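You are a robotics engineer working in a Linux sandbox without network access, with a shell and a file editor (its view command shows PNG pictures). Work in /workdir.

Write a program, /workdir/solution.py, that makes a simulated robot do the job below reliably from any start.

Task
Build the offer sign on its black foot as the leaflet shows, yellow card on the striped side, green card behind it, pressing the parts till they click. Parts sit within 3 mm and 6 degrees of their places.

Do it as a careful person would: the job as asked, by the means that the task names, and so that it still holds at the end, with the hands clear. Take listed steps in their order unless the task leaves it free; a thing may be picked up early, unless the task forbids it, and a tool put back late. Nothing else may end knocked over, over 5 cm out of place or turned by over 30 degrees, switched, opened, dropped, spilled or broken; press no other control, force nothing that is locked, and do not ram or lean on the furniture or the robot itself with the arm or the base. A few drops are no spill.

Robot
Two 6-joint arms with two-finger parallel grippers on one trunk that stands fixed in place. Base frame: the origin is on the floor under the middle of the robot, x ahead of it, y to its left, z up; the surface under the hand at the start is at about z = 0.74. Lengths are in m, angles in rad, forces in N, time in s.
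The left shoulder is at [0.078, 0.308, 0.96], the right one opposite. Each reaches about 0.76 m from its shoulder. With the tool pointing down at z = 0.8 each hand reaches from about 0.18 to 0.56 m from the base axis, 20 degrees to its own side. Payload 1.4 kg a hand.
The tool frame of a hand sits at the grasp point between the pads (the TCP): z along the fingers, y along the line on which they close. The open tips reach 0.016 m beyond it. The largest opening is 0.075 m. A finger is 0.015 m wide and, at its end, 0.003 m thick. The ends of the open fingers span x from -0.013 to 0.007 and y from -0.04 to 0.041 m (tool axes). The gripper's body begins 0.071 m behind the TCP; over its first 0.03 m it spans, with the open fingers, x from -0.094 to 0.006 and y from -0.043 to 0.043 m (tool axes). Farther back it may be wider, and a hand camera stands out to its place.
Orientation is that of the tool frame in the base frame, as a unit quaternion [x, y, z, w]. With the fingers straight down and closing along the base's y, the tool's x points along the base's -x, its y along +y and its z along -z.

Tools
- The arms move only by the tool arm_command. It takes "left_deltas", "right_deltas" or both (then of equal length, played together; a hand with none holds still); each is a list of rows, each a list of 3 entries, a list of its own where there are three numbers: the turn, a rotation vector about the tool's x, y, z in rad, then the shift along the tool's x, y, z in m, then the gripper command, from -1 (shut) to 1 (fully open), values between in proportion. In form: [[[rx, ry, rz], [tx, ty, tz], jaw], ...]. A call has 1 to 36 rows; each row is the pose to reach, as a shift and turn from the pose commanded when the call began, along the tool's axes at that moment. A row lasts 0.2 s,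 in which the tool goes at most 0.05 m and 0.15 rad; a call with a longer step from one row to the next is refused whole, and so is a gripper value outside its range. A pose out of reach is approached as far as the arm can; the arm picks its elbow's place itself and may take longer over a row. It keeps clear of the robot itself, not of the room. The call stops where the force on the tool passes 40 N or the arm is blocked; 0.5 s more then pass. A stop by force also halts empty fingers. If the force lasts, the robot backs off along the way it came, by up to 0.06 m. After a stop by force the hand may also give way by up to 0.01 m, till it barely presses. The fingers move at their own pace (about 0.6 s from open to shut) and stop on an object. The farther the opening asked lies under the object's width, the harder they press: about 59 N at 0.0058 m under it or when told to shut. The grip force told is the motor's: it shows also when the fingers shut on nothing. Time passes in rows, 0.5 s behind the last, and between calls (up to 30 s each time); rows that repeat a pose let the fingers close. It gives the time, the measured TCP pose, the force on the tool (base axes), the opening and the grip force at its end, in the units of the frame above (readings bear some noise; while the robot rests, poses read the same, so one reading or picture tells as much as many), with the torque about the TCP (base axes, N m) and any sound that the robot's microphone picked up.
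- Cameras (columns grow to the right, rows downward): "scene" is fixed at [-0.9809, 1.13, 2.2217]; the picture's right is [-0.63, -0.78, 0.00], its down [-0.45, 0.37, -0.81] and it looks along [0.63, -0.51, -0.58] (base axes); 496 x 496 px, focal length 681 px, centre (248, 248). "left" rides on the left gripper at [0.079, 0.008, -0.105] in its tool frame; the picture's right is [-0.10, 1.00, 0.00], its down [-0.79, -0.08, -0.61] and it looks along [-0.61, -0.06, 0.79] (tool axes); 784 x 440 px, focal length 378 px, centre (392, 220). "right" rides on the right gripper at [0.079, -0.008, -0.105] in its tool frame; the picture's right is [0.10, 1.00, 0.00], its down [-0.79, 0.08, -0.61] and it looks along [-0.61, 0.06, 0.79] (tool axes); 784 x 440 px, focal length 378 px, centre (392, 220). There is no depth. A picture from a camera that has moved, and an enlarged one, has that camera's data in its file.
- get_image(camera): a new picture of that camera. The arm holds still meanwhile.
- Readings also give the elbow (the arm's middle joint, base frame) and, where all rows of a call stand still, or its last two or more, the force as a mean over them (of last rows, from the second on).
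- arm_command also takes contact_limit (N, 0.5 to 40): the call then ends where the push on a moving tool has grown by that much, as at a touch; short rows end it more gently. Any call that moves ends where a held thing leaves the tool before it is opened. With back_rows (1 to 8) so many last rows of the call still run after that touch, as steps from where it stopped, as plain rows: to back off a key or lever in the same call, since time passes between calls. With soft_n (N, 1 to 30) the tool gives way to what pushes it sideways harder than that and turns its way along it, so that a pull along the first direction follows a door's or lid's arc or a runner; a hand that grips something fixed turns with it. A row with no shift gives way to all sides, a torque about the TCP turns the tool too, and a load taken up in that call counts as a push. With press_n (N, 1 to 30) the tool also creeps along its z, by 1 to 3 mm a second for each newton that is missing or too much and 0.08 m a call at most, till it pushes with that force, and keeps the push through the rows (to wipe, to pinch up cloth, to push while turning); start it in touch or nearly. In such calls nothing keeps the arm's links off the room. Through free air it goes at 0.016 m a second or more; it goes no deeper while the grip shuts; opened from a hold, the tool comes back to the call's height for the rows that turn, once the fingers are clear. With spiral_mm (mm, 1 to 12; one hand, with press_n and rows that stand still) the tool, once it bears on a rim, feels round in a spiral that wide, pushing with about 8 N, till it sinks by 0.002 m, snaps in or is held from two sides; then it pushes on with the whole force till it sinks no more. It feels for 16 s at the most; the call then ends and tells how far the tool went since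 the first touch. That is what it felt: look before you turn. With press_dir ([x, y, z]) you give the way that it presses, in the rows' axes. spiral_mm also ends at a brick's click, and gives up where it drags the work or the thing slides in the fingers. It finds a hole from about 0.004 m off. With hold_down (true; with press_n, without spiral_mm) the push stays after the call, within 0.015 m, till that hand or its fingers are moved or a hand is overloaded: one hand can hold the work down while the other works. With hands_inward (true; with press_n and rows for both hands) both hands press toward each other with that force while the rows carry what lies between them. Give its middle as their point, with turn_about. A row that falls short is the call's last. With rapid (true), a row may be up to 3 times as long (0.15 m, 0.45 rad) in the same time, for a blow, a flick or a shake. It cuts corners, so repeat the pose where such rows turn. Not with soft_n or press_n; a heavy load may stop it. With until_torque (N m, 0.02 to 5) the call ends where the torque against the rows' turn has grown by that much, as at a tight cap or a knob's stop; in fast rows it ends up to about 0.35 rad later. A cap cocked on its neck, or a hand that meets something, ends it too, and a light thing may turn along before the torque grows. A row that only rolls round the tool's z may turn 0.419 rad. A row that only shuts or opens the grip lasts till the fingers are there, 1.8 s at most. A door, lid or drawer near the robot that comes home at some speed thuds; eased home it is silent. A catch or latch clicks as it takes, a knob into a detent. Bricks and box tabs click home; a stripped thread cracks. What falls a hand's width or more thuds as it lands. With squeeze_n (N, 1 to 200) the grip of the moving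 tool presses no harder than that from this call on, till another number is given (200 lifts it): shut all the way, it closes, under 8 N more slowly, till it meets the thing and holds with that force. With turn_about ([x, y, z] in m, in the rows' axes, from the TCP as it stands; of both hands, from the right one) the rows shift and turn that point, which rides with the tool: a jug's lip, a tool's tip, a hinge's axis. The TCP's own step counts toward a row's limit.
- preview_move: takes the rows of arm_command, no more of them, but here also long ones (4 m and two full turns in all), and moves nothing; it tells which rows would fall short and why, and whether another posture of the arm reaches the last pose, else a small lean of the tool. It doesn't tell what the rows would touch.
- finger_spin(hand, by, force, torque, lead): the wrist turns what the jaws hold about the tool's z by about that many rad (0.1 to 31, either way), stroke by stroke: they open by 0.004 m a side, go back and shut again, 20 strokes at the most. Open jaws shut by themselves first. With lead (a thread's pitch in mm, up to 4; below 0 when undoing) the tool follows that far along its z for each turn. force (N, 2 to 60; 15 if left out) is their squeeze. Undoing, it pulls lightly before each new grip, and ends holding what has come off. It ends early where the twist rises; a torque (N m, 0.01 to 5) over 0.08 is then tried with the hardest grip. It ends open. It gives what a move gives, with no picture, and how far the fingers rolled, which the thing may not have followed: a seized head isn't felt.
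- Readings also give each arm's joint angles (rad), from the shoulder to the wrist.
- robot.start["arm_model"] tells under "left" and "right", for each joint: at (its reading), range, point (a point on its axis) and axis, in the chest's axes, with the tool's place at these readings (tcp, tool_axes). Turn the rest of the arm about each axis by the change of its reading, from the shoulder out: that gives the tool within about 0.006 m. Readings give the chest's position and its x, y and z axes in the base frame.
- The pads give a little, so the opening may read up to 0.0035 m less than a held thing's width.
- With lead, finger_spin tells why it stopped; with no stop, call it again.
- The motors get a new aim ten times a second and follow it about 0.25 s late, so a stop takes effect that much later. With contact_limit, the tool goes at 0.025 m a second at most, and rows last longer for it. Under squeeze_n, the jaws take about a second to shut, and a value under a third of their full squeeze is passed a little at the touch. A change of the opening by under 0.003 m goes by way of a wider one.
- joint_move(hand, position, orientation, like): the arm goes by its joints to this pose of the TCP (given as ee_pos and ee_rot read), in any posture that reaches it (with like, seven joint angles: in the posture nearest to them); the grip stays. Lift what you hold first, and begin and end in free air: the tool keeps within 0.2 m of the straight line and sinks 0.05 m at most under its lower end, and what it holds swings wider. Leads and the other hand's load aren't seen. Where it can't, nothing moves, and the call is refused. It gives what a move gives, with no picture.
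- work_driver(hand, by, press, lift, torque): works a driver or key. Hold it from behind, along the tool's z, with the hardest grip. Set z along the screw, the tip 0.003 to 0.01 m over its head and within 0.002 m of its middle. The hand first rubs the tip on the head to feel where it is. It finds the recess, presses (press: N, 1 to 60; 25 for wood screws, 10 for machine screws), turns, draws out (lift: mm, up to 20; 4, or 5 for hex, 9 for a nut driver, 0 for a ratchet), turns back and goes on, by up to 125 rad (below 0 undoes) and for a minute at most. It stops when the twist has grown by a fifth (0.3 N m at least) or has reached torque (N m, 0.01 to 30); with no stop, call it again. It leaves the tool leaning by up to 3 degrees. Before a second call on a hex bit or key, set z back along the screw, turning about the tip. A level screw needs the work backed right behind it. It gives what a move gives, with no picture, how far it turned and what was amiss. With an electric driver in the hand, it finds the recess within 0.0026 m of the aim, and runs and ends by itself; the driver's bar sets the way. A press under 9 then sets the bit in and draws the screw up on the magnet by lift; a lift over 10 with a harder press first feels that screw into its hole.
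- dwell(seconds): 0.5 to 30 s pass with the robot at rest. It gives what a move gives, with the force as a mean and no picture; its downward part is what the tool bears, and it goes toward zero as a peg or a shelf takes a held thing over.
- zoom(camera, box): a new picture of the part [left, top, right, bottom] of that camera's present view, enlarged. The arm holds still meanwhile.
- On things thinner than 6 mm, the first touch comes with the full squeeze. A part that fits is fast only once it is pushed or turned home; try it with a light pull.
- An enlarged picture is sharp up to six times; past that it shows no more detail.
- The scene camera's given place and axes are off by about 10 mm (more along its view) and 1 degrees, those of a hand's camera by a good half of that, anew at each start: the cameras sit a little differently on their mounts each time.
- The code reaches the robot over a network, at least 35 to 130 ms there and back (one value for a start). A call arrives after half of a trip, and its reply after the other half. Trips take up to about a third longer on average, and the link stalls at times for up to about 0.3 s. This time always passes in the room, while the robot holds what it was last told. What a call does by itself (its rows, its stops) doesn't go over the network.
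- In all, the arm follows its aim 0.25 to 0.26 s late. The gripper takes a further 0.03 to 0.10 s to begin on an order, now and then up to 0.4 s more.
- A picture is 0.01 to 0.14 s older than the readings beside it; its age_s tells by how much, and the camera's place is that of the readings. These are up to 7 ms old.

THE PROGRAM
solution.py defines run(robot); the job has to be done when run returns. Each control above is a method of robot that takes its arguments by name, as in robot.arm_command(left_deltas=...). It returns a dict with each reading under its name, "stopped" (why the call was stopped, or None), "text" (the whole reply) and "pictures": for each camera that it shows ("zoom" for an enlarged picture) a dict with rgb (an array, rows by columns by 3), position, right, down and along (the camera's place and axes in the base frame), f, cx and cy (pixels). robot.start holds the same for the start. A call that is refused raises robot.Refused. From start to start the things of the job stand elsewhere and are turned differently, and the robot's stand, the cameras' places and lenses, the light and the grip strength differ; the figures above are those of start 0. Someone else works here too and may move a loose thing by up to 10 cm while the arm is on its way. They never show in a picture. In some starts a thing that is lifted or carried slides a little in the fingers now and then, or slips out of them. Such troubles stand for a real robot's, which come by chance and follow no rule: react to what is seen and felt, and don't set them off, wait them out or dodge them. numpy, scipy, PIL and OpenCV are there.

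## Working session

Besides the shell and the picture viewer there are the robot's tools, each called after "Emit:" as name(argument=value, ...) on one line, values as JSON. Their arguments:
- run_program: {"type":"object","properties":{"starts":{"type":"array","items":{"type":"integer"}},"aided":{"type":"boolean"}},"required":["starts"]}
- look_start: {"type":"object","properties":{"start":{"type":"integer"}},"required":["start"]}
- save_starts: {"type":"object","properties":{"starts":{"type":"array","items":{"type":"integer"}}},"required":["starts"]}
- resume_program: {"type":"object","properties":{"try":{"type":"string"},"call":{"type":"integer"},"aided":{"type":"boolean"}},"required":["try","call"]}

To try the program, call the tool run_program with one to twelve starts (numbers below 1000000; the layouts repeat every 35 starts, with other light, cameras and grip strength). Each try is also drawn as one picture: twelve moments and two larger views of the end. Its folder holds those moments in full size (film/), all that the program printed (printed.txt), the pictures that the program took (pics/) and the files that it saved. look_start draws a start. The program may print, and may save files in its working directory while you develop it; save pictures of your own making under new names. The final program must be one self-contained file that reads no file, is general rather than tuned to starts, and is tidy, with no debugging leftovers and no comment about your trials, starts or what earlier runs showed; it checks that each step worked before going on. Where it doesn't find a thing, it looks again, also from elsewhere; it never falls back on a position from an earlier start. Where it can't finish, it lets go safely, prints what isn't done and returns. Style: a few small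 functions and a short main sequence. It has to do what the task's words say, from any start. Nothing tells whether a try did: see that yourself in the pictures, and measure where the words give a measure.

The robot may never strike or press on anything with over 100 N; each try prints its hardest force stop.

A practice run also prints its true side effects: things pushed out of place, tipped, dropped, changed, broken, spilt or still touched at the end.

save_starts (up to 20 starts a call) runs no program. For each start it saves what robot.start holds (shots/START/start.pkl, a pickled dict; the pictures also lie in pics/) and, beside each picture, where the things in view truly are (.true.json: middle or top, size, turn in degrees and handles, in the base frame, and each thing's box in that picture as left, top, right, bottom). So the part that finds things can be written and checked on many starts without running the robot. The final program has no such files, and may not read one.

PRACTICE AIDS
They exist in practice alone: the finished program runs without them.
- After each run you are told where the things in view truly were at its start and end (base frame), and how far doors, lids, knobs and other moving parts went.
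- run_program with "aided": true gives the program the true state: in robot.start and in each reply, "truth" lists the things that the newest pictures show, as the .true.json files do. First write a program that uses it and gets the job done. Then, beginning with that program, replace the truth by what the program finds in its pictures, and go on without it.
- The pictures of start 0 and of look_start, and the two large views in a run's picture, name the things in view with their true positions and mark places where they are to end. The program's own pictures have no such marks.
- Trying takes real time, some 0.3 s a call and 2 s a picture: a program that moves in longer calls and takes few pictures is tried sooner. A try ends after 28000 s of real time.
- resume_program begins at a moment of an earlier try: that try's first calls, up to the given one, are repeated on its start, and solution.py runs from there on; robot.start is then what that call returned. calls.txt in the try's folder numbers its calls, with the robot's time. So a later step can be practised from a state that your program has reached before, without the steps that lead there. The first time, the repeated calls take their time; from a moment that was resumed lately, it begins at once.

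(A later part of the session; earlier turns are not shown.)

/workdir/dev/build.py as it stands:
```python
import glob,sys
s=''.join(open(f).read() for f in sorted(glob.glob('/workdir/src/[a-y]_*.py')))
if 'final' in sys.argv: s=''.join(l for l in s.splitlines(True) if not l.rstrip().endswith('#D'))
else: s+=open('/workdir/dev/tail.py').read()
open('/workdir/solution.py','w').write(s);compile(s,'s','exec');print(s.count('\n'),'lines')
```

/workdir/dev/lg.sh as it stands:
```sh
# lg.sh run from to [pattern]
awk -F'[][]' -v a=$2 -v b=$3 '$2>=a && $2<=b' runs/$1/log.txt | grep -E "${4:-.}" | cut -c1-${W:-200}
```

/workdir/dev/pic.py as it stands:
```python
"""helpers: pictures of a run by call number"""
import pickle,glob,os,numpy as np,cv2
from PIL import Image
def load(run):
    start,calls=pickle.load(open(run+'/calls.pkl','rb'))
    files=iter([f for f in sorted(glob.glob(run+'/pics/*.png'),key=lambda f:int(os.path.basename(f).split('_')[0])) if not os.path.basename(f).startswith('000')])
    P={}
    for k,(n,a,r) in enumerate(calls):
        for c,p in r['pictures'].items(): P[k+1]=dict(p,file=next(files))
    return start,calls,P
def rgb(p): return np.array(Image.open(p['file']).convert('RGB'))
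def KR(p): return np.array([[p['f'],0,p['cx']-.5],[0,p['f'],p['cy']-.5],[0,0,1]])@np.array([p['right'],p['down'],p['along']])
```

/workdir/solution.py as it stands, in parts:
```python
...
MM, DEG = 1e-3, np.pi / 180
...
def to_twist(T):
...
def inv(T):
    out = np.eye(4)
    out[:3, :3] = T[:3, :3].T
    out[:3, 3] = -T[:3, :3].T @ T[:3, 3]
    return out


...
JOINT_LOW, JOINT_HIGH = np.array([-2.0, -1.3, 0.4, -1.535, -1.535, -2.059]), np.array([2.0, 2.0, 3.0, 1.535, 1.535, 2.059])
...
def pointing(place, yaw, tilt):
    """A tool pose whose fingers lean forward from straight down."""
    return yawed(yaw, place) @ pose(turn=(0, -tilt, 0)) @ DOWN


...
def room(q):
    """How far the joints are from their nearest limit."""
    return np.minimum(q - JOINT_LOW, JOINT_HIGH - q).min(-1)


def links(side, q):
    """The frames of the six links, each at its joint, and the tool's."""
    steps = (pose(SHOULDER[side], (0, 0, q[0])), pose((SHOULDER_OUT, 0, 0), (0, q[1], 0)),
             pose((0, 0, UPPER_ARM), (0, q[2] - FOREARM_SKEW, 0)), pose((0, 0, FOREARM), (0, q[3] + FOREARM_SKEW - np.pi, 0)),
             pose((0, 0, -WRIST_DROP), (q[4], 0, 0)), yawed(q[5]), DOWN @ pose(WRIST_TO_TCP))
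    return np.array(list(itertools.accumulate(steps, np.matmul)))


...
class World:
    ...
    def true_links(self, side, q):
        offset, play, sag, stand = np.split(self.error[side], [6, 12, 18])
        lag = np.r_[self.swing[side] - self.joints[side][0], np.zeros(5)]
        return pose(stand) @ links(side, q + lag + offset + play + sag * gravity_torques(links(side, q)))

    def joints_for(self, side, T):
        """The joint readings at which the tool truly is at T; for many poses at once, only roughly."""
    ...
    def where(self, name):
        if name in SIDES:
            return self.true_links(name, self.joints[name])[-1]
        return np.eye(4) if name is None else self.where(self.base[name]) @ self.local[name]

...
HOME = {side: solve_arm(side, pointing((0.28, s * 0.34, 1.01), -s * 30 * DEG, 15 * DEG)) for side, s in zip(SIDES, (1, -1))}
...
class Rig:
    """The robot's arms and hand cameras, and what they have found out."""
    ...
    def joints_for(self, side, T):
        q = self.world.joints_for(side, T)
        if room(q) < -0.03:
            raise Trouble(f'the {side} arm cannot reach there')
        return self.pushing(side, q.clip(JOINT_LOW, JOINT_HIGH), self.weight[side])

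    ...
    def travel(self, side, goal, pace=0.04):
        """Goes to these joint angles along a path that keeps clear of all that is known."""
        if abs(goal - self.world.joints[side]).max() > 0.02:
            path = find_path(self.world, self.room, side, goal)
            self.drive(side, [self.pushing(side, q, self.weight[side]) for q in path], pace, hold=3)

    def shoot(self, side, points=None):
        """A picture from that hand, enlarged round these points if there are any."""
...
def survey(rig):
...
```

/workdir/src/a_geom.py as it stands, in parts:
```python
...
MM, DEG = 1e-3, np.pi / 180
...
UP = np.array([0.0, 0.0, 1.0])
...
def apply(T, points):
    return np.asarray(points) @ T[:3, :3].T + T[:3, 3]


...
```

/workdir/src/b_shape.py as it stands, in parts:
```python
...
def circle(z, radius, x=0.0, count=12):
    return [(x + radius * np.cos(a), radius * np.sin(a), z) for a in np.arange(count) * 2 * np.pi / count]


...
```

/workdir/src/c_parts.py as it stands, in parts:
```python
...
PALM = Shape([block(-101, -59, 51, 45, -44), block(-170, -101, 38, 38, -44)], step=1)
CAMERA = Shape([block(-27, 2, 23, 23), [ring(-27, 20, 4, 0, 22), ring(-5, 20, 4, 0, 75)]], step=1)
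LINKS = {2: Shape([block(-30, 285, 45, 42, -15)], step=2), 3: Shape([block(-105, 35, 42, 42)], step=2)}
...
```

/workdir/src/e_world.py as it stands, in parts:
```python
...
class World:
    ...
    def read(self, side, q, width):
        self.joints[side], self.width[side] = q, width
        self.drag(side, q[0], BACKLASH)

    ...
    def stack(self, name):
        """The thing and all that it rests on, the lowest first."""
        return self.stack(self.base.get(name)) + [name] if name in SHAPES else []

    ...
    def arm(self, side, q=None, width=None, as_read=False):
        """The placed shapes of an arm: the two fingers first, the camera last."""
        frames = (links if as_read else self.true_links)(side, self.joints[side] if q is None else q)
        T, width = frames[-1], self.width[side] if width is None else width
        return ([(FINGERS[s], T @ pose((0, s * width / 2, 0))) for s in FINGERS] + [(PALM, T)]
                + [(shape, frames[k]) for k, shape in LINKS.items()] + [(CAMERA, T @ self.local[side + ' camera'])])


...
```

```bash
cd /workdir; sh dev/lg.sh 027_start8 335 349; sh dev/lg.sh 027_start16 328 341; sh dev/lg.sh 027_start9 231 246
```

```text
[335]     settle [-0.69  0.12 -1.69] 0.39
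[336]     settle [-0.33  0.55 -3.3 ] 0.53
[337]     settle [-0.38  0.15 -1.02] 0.4
[339]     fit l f522 frame q0.61 sh0.11 n107 su1 e1.02
[339]     fit r f773 frame q0.68 sh0.15 n112 su2 e2.09
[339]     fit l f522 rail q0.77 sh0.89 n330 su2 e1.02
[339]     fit r f773 rail q0.68 sh0.86 n167 su0 e2.09
[339]     fit l f522 star q0.71 sh0.98 n308 su0 e1.02
[339]     fit r f773 star q0.69 sh0.35 n73 su1 e2.09
[339]   off star [ 0.04 -0.13 10.33 -0.26  0.02 -0.08] [0.18 0.18 0.16 0.45 0.18 0.32]
[340]   sink 1.8 [-0.12 -0.01  2.09 -0.14  0.02  0.04] [1.4 0.2 1. ]
[341] TEXT None ['heard: snap, pop']
[341]   press 5 [ 1.04 -0.91 -0.64 -0.13 -0.2  -0.04] [-1.23, 1.17, 4.19] True
[347]     fit r f834 frame q0.67 sh0.19 n158 su1 e2.10
[347]     fit l f860 rail q0.78 sh0.44 n245 su2 e0.82
[347]     fit r f834 rail q0.49 sh0.75 n157 su6 e2.10
[347]     fit r f834 rail q0.68 sh0.75 n156 su0 e2.10
[347]     fit l f860 rail q0.79 sh0.43 n244 su2 e0.82
[347]   shifted rail
[347]     fit l f860 star q0.74 sh1.00 n480 su1 e0.82
[347]     fit r f834 star q0.67 sh1.00 n229 su3 e2.10
[347]   off star [-0.01 -0.02  0.46 -0.58 -0.01  0.06] [0.21 0.18 0.19 0.5  0.24 0.27]
[347] SET star True
[347]   path left 1 157 0.0
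[348]   path right 0 159 0.0
[349] cpu 87
[328]     settle [-1.23  0.14 -0.41] 0.1
[329]     settle [-0.21  0.01  0.46] 0.26
[331]     fit l f1121 frame q0.57 sh0.09 n108 su1 e2.01
[331]     fit r f514 frame q0.65 sh0.11 n86 su2 e0.91
[331]     fit l f1121 rail q0.74 sh1.00 n347 su2 e2.01
[331]     fit r f514 rail q0.76 sh0.43 n142 su2 e0.91
[331]     fit l f1121 star q0.73 sh0.71 n206 su0 e2.01
[331]     fit r f514 star q0.63 sh0.71 n193 su0 e0.91
[331]   off star [ 0.79  0.62 12.31  0.23 -0.27  0.23] [0.18 0.17 0.15 0.31 0.19 0.3 ]
[332]   sink 1.8 [-0.97 -0.19  1.83 -0.08  0.39  0.22] [0.3 0.4 0.9]
[333] TEXT None ['heard: snap']
[333]   press 5 [-1.35  0.44 -0.49  0.23  0.46 -0.22] [-0.38, -0.58, 4.06] True
[334] TEXT None ['heard: pop']
[339]     fit l f1249 frame q0.56 sh0.09 n120 su0 e2.01
[339]     fit r f829 frame q0.68 sh0.08 n97 su0 e0.60
[339]     fit l f1249 rail q0.66 sh0.85 n328 su78 e2.01
[339]     fit r f829 rail q0.74 sh0.26 n132 su1 e0.60
[339]     fit l f1249 rail q0.76 sh0.85 n328 su0 e2.01
[339]     fit r f829 rail q0.74 sh0.26 n133 su2 e0.60
[339]   shifted rail
[339]     fit l f1249 star q0.70 sh1.00 n338 su1 e2.01
[339]     fit r f829 star q0.65 sh1.00 n402 su4 e0.60
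[339]   off star [-0.    0.11  0.42  0.68 -0.   -0.57] [0.27 0.19 0.18 0.4  0.24 0.31]
[339] SET star True
[339]   path left 0 157 0.0
[340]   path right 4 157 0.0
[341] cpu 116
[231]     fit l f949 frame q0.60 sh0.29 n331 su0 e1.28
[231]     fit r f1079 frame q0.62 sh0.37 n523 su2 e2.26
[231]     fit l f949 yellow card q0.64 sh0.35 n252 su0 e1.28
[231]     fit r f1079 yellow card q0.77 sh0.37 n180 su0 e2.26
[231]   off yellow card [-0.05 -0.15  0.6   0.12 -0.06 -0.08] [0.4  0.43 0.18 0.38 0.2  0.27]
[231] SET yellow card False
[231] STEP rail 3.6 right [0.    0.    0.018] -5
[231]   path left 0 159 0.0
[233]   path right 135 168 0.0
[235]     fit r f598 rail q0.76 sh1.00 n242 su6 e2.12
[236] TEXT None ['the right forearm leant on something, up to 8 N']
[236]     settle [9.59 4.55 8.43] 2.67
[237] TEXT None ['the right forearm leant on something, up to 10 N']
[237]     settle [12.48  6.51  6.27] 3.38
[238] TEXT None ['the right forearm leant on something, up to 13 N']
[238]     settle [14.09  7.83  4.88] 3.67
[239] TEXT None ['the right forearm leant on something, up to 16 N']
[239]     settle [14.48  8.05  4.78] 3.66
[240] TEXT None ['the right forearm leant on something, up to 18 N']
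[240]     settle [15.36  6.7   3.39] 3.8
[241] TEXT None ['the right forearm leant on something, up to 18 N']
[241]     settle [-45.45 -22.7  -12.55] 11.72
[242]     settle [-16.56  -7.81  -5.54] 4.08
[243]     settle [-12.41  -6.22  -3.88] 3.28
[244]     settle [-5.89 -3.08 -0.15] 1.61
[246]     fit r f524 rail q0.76 sh1.00 n245 su23 e2.16
[246]     fit r f524 rail q0.77 sh1.00 n327 su0 e2.16
[246]   shifted rail
```

```bash
cd /workdir; ls runs/027_start9/film runs/027_start15/film; python3 - <<'E'
from PIL import Image
import glob
for r in ('027_start9','027_start15','027_start5'):
    print(r,Image.open(f'runs/{r}/film.png').size,[Image.open(f).size for f in sorted(glob.glob(f'runs/{r}/film/*.png'))][:2])
E
```

```text
runs/027_start15/film:
00_0s.png
01_26s.png
02_74s.png
03_90s.png
04_119s.png
05_152s.png
06_194s.png
07_245s.png
08_307s.png
09_361s.png
10_457s.png
11_547s.png

runs/027_start9/film:
00_0s.png
01_23s.png
02_65s.png
03_87s.png
04_115s.png
05_144s.png
06_171s.png
07_214s.png
08_267s.png
09_342s.png
10_406s.png
11_488s.png
027_start9 (1280, 1000) [(640, 400), (640, 400)]
027_start15 (1280, 1000) [(640, 400), (640, 400)]
027_start5 (1280, 1000) [(640, 400), (640, 400)]
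```

View /workdir/runs/027_start5/film.png

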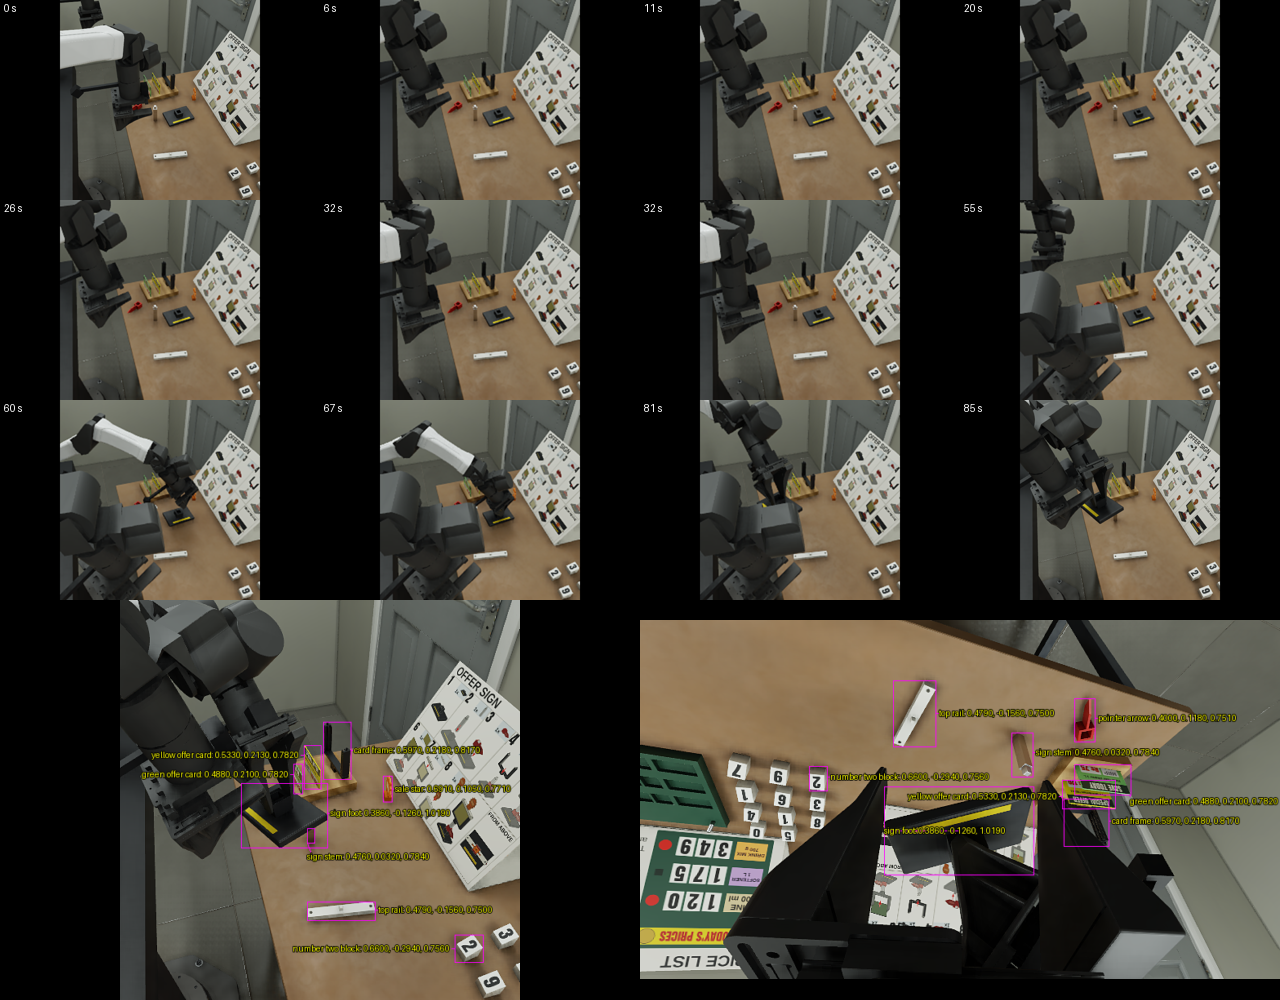

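```bash
cd /workdir; python3 - <<'E'
from PIL import Image
import numpy as np
F=['runs/027_start15/film/11_547s.png','runs/027_start12/film/'+sorted(__import__('os').listdir('runs/027_start12/film'))[-1],'runs/027_start7/film/'+sorted(__import__('os').listdir('runs/027_start7/film'))[-1],'runs/027_start9/film/09_342s.png']
I=[np.array(Image.open(f).convert('RGB'))[:,120:520] for f in F]
Image.fromarray((255*(np.hstack(I)/255)**.7).astype(np.uint8)).save('dev/v.png')
E
sed -n 231,243p runs/027_start9/calls.txt | head -3; PYTHONPATH=dev:$PYTHONPATH python3 - <<'E'
from pic import *
for run,ks in (('027_start9',(233,236,241,244)),('027_start15',(349,351,358,365)),('027_start12',(52,53,61)),('027_start7',(425,427,435)),('027_start5',(37,38)),('027_start6',(378,))):
    s,c,P=load('runs/'+run)
    for k in ks:
        r=c[k-1][2]
        if 'left_ee_pos' in r:print(run,k,r['left_ee_pos'],r['left_joint angles'],r['right_ee_pos'],r['right_joint angles'])
E
```

```text
231 356.7 s zoom
232 361.6 s arm_command
233 363.4 s arm_command
027_start9 233 [0.2805, 0.3399, 1.0102] [-0.18, -0.234, 0.0, 1.895, 1.276, 1.405, -0.682] [0.298, -0.1763, 1.0068] [0.178, -0.49, 0.0, 2.257, 0.717, 0.916, -0.672]
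027_start9 236 [0.2803, 0.3401, 1.01] [-0.182, -0.236, 0.0, 1.895, 1.276, 1.405, -0.684] [0.2817, -0.1736, 0.7885] [0.483, 0.426, 0.0, 2.15, 0.618, 1.546, 0.117]
027_start9 241 [0.2802, 0.3401, 1.01] [-0.182, -0.236, 0.0, 1.895, 1.276, 1.405, -0.684] [0.227, -0.2021, 0.7686] [0.483, 0.543, 0.0, 2.196, 0.709, 1.546, 0.117]
027_start9 244 [0.2801, 0.3401, 1.01] [-0.182, -0.236, 0.0, 1.895, 1.276, 1.405, -0.684] [0.267, -0.1829, 0.7802] [0.476, 0.463, 0.0, 2.162, 0.644, 1.545, 0.113]
027_start15 349 [0.512, -0.0945, 0.8434] [0.649, 1.121, 0.0, 0.724, 0.764, 1.176, -0.583] [0.2814, -0.3397, 1.0105] [-0.182, -0.229, 0.0, 1.888, 1.279, 1.398, -0.689]
027_start15 351 [0.5159, -0.0931, 0.8218] [0.646, 1.138, 0.0, 0.78, 0.684, 1.187, -0.581] [0.2814, -0.3397, 1.0105] [-0.182, -0.229, 0.0, 1.888, 1.279, 1.398, -0.689]
027_start15 358 [0.5164, -0.0933, 0.8178] [0.644, 1.141, 0.0, 0.789, 0.67, 1.187, -0.581] [0.2813, -0.3396, 1.0104] [-0.182, -0.229, 0.0, 1.888, 1.279, 1.398, -0.689]
027_start15 365 [0.5201, -0.0897, 0.8201] [0.653, 1.14, 0.0, 0.773, 0.686, 1.251, -0.56] [0.2819, -0.3396, 1.0103] [-0.182, -0.227, 0.0, 1.888, 1.278, 1.398, -0.689]
027_start12 52 [0.2809, 0.3402, 1.0101] [-0.175, -0.225, 0.0, 1.888, 1.281, 1.412, -0.679] [0.299, 0.0251, 0.8461] [0.913, 0.518, 0.0, 1.695, 0.731, 1.309, -0.895]
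027_start12 53 [0.0947, 0.0098, 1.0827] [1.532, -0.059, 0.0, 1.475, 1.478, 1.963, 1.443] [0.2989, 0.025, 0.8459] [0.913, 0.518, 0.0, 1.696, 0.731, 1.309, -0.895]
027_start12 61 [0.2531, 0.1388, 1.0137] [0.703, -0.037, 0.0, 1.709, 1.358, 1.735, 0.623] [0.3003, 0.0217, 0.8447] [0.908, 0.515, 0.0, 1.707, 0.724, 1.314, -0.894]
027_start7 425 [0.2816, 0.3403, 1.0109] [-0.178, -0.232, 0.0, 1.89, 1.276, 1.407, -0.684] [0.4371, -0.0435, 0.9982] [0.586, 0.658, 0.0, 0.86, 1.407, 1.309, -1.089]
027_start7 427 [0.2815, 0.3403, 1.0108] [-0.178, -0.232, 0.0, 1.89, 1.276, 1.407, -0.684] [0.2937, 0.1499, 0.9209] [1.131, 1.037, 0.0, 0.49, 1.417, 1.874, 0.801]
027_start7 435 [0.2796, 0.341, 1.0099] [-0.185, -0.234, 0.0, 1.895, 1.279, 1.403, -0.691] [0.3235, 0.1721, 0.8621] [1.094, 1.124, 0.0, 0.565, 1.192, 1.861, 0.782]
027_start5 37 [0.3852, -0.1239, 1.0403] [0.864, 0.478, 0.0, 1.169, 0.686, 1.332, -0.262] [0.2786, -0.3411, 1.0073] [-0.183, -0.234, 0.0, 1.906, 1.274, 1.408, -0.689]
027_start5 38 [0.3872, -0.1264, 1.0429] [0.864, 0.478, 0.0, 1.169, 0.668, 1.332, -0.262] [0.2719, -0.1683, 1.0695] [0.506, -0.176, 0.0, 1.621, 1.356, 1.552, 0.213]
027_start6 378 [0.2811, 0.3401, 1.0098] [-0.18, -0.23, 0.0, 1.892, 1.276, 1.403, -0.684] [0.3032, -0.2416, 0.7632] [0.208, 0.278, 0.0, 2.482, 0.342, 1.271, -1.599]
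```

View /workdir/dev/v.png

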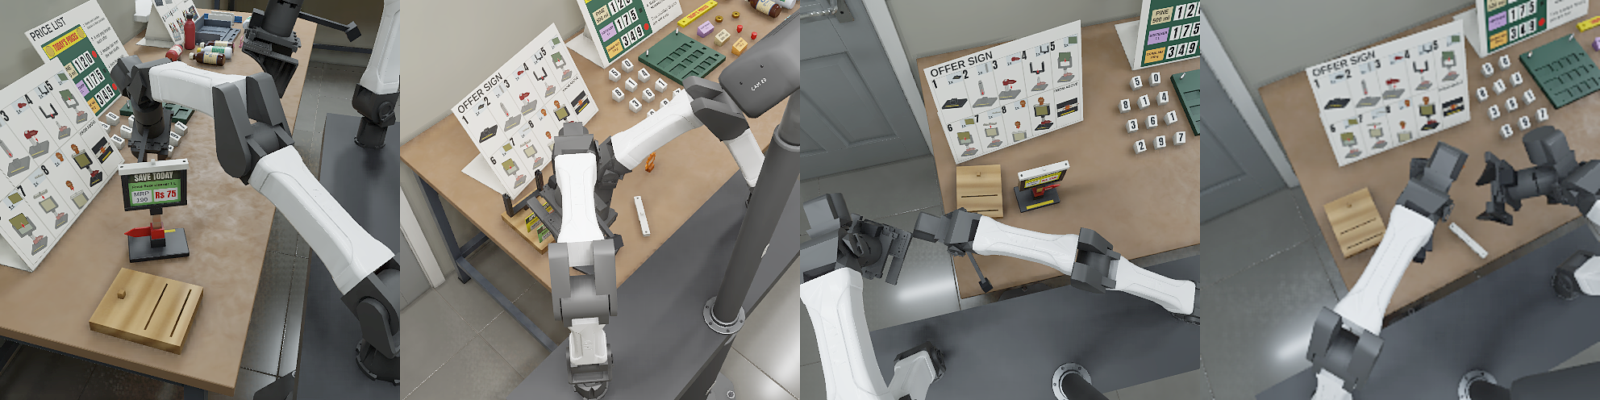

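```bash
cd /workdir; cat dev/mk.sh; cat > dev/exp2.py <<'E'

def real_run(robot):
    rig=Rig(robot);survey(rig);W=rig.world;out=[]
    rig.travel('left',HOME['left'])
    for goal,views in ((pointing((.40,-.12,.90),10*DEG,5*DEG),[((.36,.22,1.0),-85,50),((.48,.2,1.0),-115,50)]),(pointing((.40,-.12,.90),-60*DEG,5*DEG),[((.36,.22,1.0),-85,50)]),(pointing((.40,-.12,.9),105*DEG,5*DEG),[((.36,.22,1.0),-85,50)])):
        rig.travel('right',W.joints_for('right',goal))
        for p,yaw,tilt in views:
            q=W.joints_for('left',pointing(p,yaw*DEG,tilt*DEG));print(room(q))
            try:
                rig.travel('left',q.clip(JOINT_LOW+.05,JOINT_HIGH-.05))
                pic=rig.shoot('left');out.append((pic.rgb.astype(np.uint8),pic.f,pic.middle,W.where('left camera'),W.true_links('right',W.joints['right']),W.where('right camera')))
            except Trouble as t:print(t)
    pickle.dump(out,open('arm.pkl','wb'))
    rig.travel('left',HOME['left']);rig.travel('right',HOME['right'])
    def prev(side,T):
        x=to_twist(inv(links(side,rig.aim[side])[-1])@T).tolist()
        t=robot.preview_move(**{side+'_deltas':[[x[3:],x[:3],1]]});return t
    r=prev('left',pointing((.3,.2,1.0),-30*DEG,15*DEG));print(r)
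    r=prev('left',pointing((.28,-.3,1.0),-70*DEG,15*DEG));print(r)
E
python3 dev/build.py; cat dev/exp2.py >> solution.py
```

```text
cd /workdir; python3 dev/build.py; cat dev/$1.py >> solution.py
1482 lines
```

Emit:
run_program(starts=[0])

```text
start 0: the program ran to its end; ended at 58 s after 31 calls; force stops 0; side effects: none; picture: runs/028_start0/film.png
truly, at the start (base frame, m): sign foot middle [0.512, -0.103, 0.757], turned -85.0 degrees; pointer arrow middle [0.318, -0.083, 0.751], turned -31.0 degrees; green offer card middle [0.465, 0.056, 0.782], turned -94.0 degrees; yellow offer card middle [0.51, 0.053, 0.782], turned -94.0 degrees; sign stem middle [0.348, -0.148, 0.784], turned -128.0 degrees; card frame middle [0.573, 0.049, 0.817], turned -94.0 degrees; top rail middle [0.415, -0.098, 0.75], turned 74.0 degrees; sale star middle [0.378, 0.002, 0.771], turned -163.0 degrees; parts block middle [0.523, 0.052, 0.758], turned -94.0 degrees; number two block middle [0.56, -0.444, 0.756], turned -85.0 degrees; number three block middle [0.632, -0.444, 0.756], turned -91.0 degrees; number nine block middle [0.56, -0.507, 0.756], turned -94.0 degrees
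truly, at the end (base frame, m): sign foot middle [0.512, -0.103, 0.757], turned -85.0 degrees; pointer arrow middle [0.318, -0.083, 0.751], turned -31.0 degrees; green offer card middle [0.465, 0.056, 0.782], turned -94.0 degrees; yellow offer card middle [0.51, 0.053, 0.782], turned -94.0 degrees; sign stem middle [0.348, -0.148, 0.784], turned -128.0 degrees; card frame middle [0.573, 0.049, 0.817], turned -94.0 degrees; top rail middle [0.415, -0.098, 0.75], turned 74.0 degrees; sale star middle [0.378, 0.002, 0.771], turned -163.0 degrees; number two block middle [0.56, -0.444, 0.756], turned -85.0 degrees; number nine block middle [0.56, -0.507, 0.756], turned -94.0 degrees; number seven block middle [0.56, -0.57, 0.756], turned -99.0 degrees; number three block middle [0.632, -0.444, 0.756], turned -91.0 degrees
0.22471357655328839
-0.7592280470970121
0.22471200994286433
0.22471200897986687
{'stopped': None, 'text': 'every row is in reach', 'every row is in reach': '', 'pictures': {}}
{'stopped': None, 'text': 'left hand would fall short: row 1 (row 1: joint 4 at its end (1 is at the shoulder); short by 0.187 m and 0.192 rad; no clear posture reaches the last pose from here)', 'left hand would fall short': 'row 1 (row 1: joint 4 at its end (1 is at the shoulder); short by 0.187 m and 0.192 rad; no clear posture reaches the last pose from here)', 'pictures': {}}
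```

```bash
cd /workdir; cat > dev/armview.py <<'E'
import glob,pickle
for f in sorted(glob.glob('src/[a-c]_*.py')):exec(open(f).read())
from PIL import Image
I=[]
for rgb,f,mid,cam,L,rc in pickle.load(open('runs/028_start0/arm.pkl','rb')):
    im=(255*(rgb/255)**.55).astype(np.uint8).copy()
    for sh,T,col in [(PALM,L[-1],(0,255,255)),(CAMERA,rc,(255,255,0))]+[(s,L[k],(255,0,255)) for k,s in LINKS.items()]:
        p=apply(inv(cam)@T,sh.points[::3]);p=p[p[:,2]>.03];p=p[:,:2]/p[:,2:]*f+mid
        for x in p:
            if abs(x).max()<2000:cv2.circle(im,tuple(x.astype(int).tolist()),0,col,-1)
    I.append(im[::-1,::-1])
Image.fromarray(np.vstack([np.hstack(I[:2]),np.hstack(I[2:4])])).save('dev/v.png')
E
python3 dev/armview.py
```

```text
(no output)
```

View /workdir/dev/v.png

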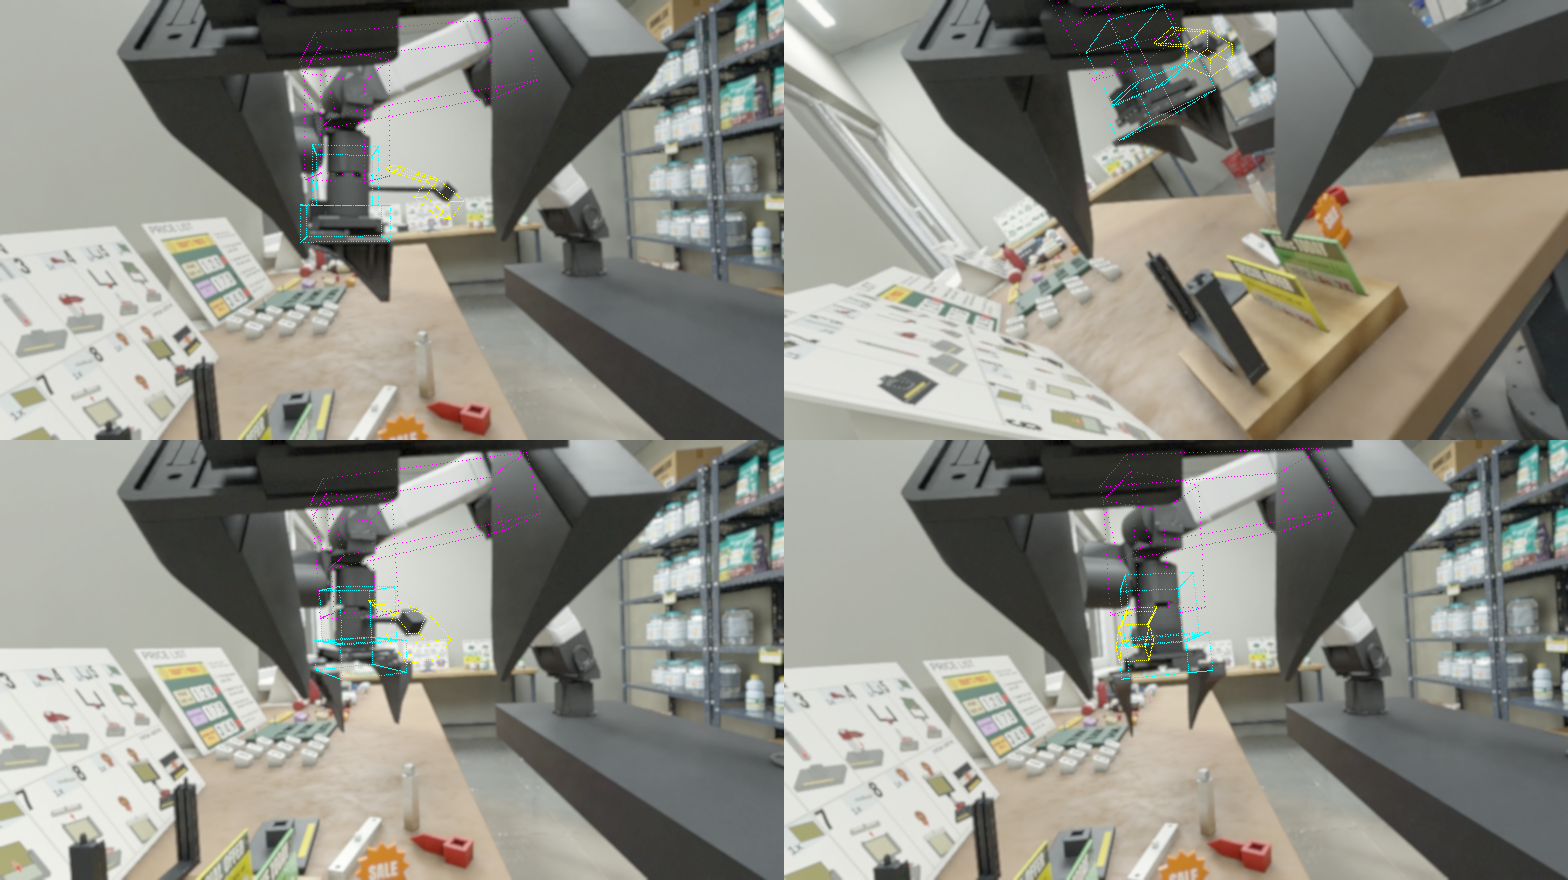

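```bash
cd /workdir; python3 - <<'E'
s=open('dev/exp2.py').read()
a=s.index("    for goal,views in");b=s.index("        rig.travel('right',W.joints_for('right',goal))")
s=s[:a]+"    for goal,views in ((pointing((.40,-.2,.86),10*DEG,5*DEG),[((.36,.2,1.17),-85,48)]),(pointing((.42,-.2,.86),-60*DEG,5*DEG),[((.36,.2,1.17),-85,48)]),(pointing((.40,-.2,.86),15*DEG,45*DEG),[((.36,.2,1.17),-85,48)]),(pointing((.3,-.0,.86),50*DEG,5*DEG),[((.36,.3,1.17),-90,42)])):\n"+s[b:]
s=s.replace("pic=rig.shoot('left')","pic=rig.shoot('left',np.array([T[:3,3]+d*UP for T in W.true_links('right',W.joints['right'])[2:] for d in (-.06,.06)]))")
s=s[:s.index("    r=prev('left',pointing((.3,.2")]+'''
    def scan(side,start,poses):
        back=inv(links(side,rig.aim[side])[-1]);X=[to_twist(back@T).tolist() for T in start+poses]
        print(robot.preview_move(**{side+'_deltas':[[x[3:],x[:3],1] for x in X]})['text'][:400])
    for y in (0.0,.04,-.04,.08):
        scan('left',[pointing((.3,.15,1.05),-40*DEG,10*DEG)],[pointing((x,y,1.05),-90*DEG,10*DEG) for x in np.arange(.24,0.03,-.01)])
'''
open('dev/exp2.py','w').write(s)
E
sh dev/mk.sh exp2
```

```text
1482 lines
```

Emit:
run_program(starts=[0])

```text
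start 0: the program ran to its end; ended at 58 s after 33 calls; force stops 0; side effects: none; picture: runs/029_start0/film.png
truly, at the start (base frame, m): sign foot middle [0.512, -0.103, 0.757], turned -85.0 degrees; pointer arrow middle [0.318, -0.083, 0.751], turned -31.0 degrees; green offer card middle [0.465, 0.056, 0.782], turned -94.0 degrees; yellow offer card middle [0.51, 0.053, 0.782], turned -94.0 degrees; sign stem middle [0.348, -0.148, 0.784], turned -128.0 degrees; card frame middle [0.573, 0.049, 0.817], turned -94.0 degrees; top rail middle [0.415, -0.098, 0.75], turned 74.0 degrees; sale star middle [0.378, 0.002, 0.771], turned -163.0 degrees; parts block middle [0.523, 0.052, 0.758], turned -94.0 degrees; number two block middle [0.56, -0.444, 0.756], turned -85.0 degrees; number three block middle [0.632, -0.444, 0.756], turned -91.0 degrees; number nine block middle [0.56, -0.507, 0.756], turned -94.0 degrees
truly, at the end (base frame, m): sign foot middle [0.512, -0.103, 0.757], turned -85.0 degrees; pointer arrow middle [0.318, -0.083, 0.751], turned -31.0 degrees; green offer card middle [0.465, 0.056, 0.782], turned -94.0 degrees; yellow offer card middle [0.51, 0.053, 0.782], turned -94.0 degrees; sign stem middle [0.348, -0.148, 0.784], turned -128.0 degrees; card frame middle [0.573, 0.049, 0.817], turned -94.0 degrees; top rail middle [0.415, -0.098, 0.75], turned 74.0 degrees; sale star middle [0.378, 0.002, 0.771], turned -163.0 degrees; number two block middle [0.56, -0.444, 0.756], turned -85.0 degrees; number nine block middle [0.56, -0.507, 0.756], turned -94.0 degrees; number seven block middle [0.56, -0.57, 0.756], turned -99.0 degrees; number three block middle [0.632, -0.444, 0.756], turned -91.0 degrees
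-0.5290285985967806
-0.5290302935837301
-0.5290302935837301
-0.9993871035840713
left hand would fall short: row 22 (row 22: the arm would meet the robot's body; short by 0.007 m and 0.0 rad; no clear posture reaches the last pose from here; it does with the tool turned by [0.0, 0.262, -0.052] rad about the base axes)
left hand would fall short: row 22 (row 22: the arm would meet the robot's body; short by 0.007 m and 0.0 rad; no clear posture reaches the last pose from here; it does with the tool turned by [0.0, 0.262, -0.052] rad about the base axes)
left hand would fall short: row 2, 3, 4, 5, 6 (row 2: joint 4 at its end (1 is at the shoulder); short by 0.034 m and 0.14 rad; another posture of the arm reaches the last pose)
left hand would fall short: row 22 (row 22: the arm would meet the robot's body; short by 0.007 m and 0.0 rad; no clear posture reaches the last pose from here; it does with the tool turned by [0.0, 0.262, -0.052] rad about the base axes)
```

```bash
cd /workdir; sed -i 's/028_start0/029_start0/' dev/armview.py; python3 dev/armview.py
```

```text
(no output)
```

View /workdir/dev/v.png

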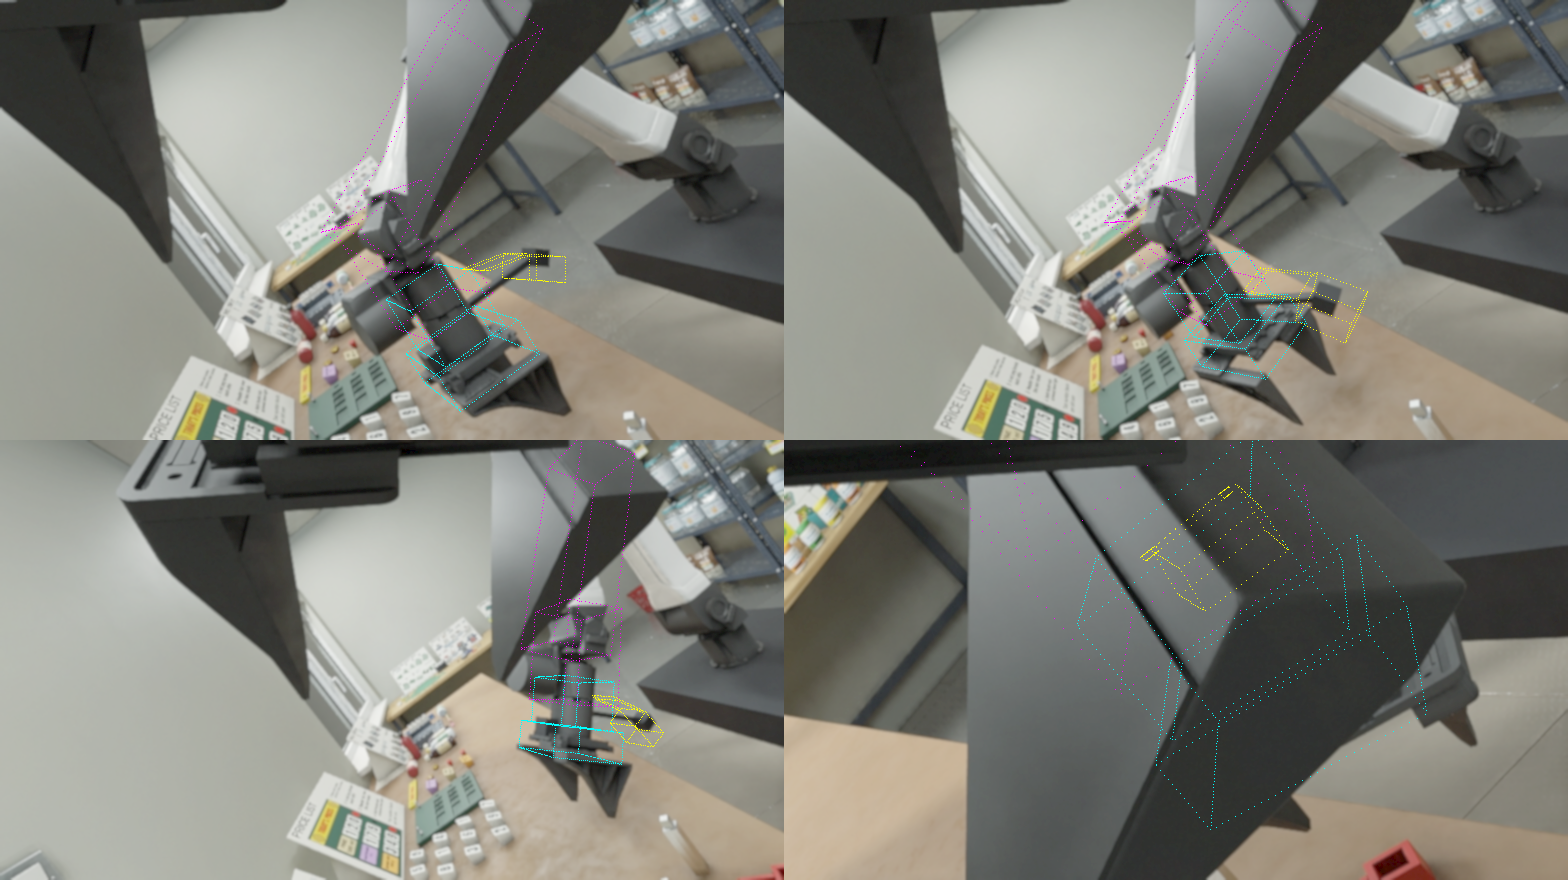

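```bash
cd /workdir; cat > dev/armrect.py <<'E'
import glob,pickle
for f in sorted(glob.glob('src/[a-c]_*.py')):exec(open(f).read())
from PIL import Image
D=pickle.load(open('runs/029_start0/arm.pkl','rb'))+pickle.load(open('runs/028_start0/arm.pkl','rb'))
I=[]
for k in (0,2,4):
    rgb,f,mid,cam,L,rc=D[k]
    x,z=np.meshgrid(np.arange(-160,140,.6),np.arange(100,-280,-.6));P=np.stack([x,0*x,z],-1)*MM
    p=apply(inv(cam)@L[3],P);p=(p[...,:2]/p[...,2:]*f+mid).astype(np.float32)
    im=cv2.remap((255*(rgb/255)**.5).astype(np.uint8),p[...,0],p[...,1],cv2.INTER_CUBIC)
    for v in range(-150,140,50):c=int((v+160)/.6);im[:,c]=(0,255,255);cv2.putText(im,str(v),(c+2,12),0,.4,(255,255,0))
    for v in range(-250,100,50):c=int((100-v)/.6);im[c]=(0,255,255);cv2.putText(im,str(v),(2,c-2),0,.4,(255,255,0))
    I.append(im);print(k,(inv(L[3])@cam)[:3,3].round(3),(inv(L[3])@rc)[:3,3].round(3))
Image.fromarray(np.hstack(I)).save('dev/v.png')
E
python3 dev/armrect.py
```

```text
0 [0.201 0.503 0.099] [-0.119 -0.003 -0.14 ]
2 [ 0.367  0.496 -0.141] [-0.118 -0.013 -0.14 ]
4 [ 0.148  0.456 -0.153] [-0.117  0.018 -0.141]
```

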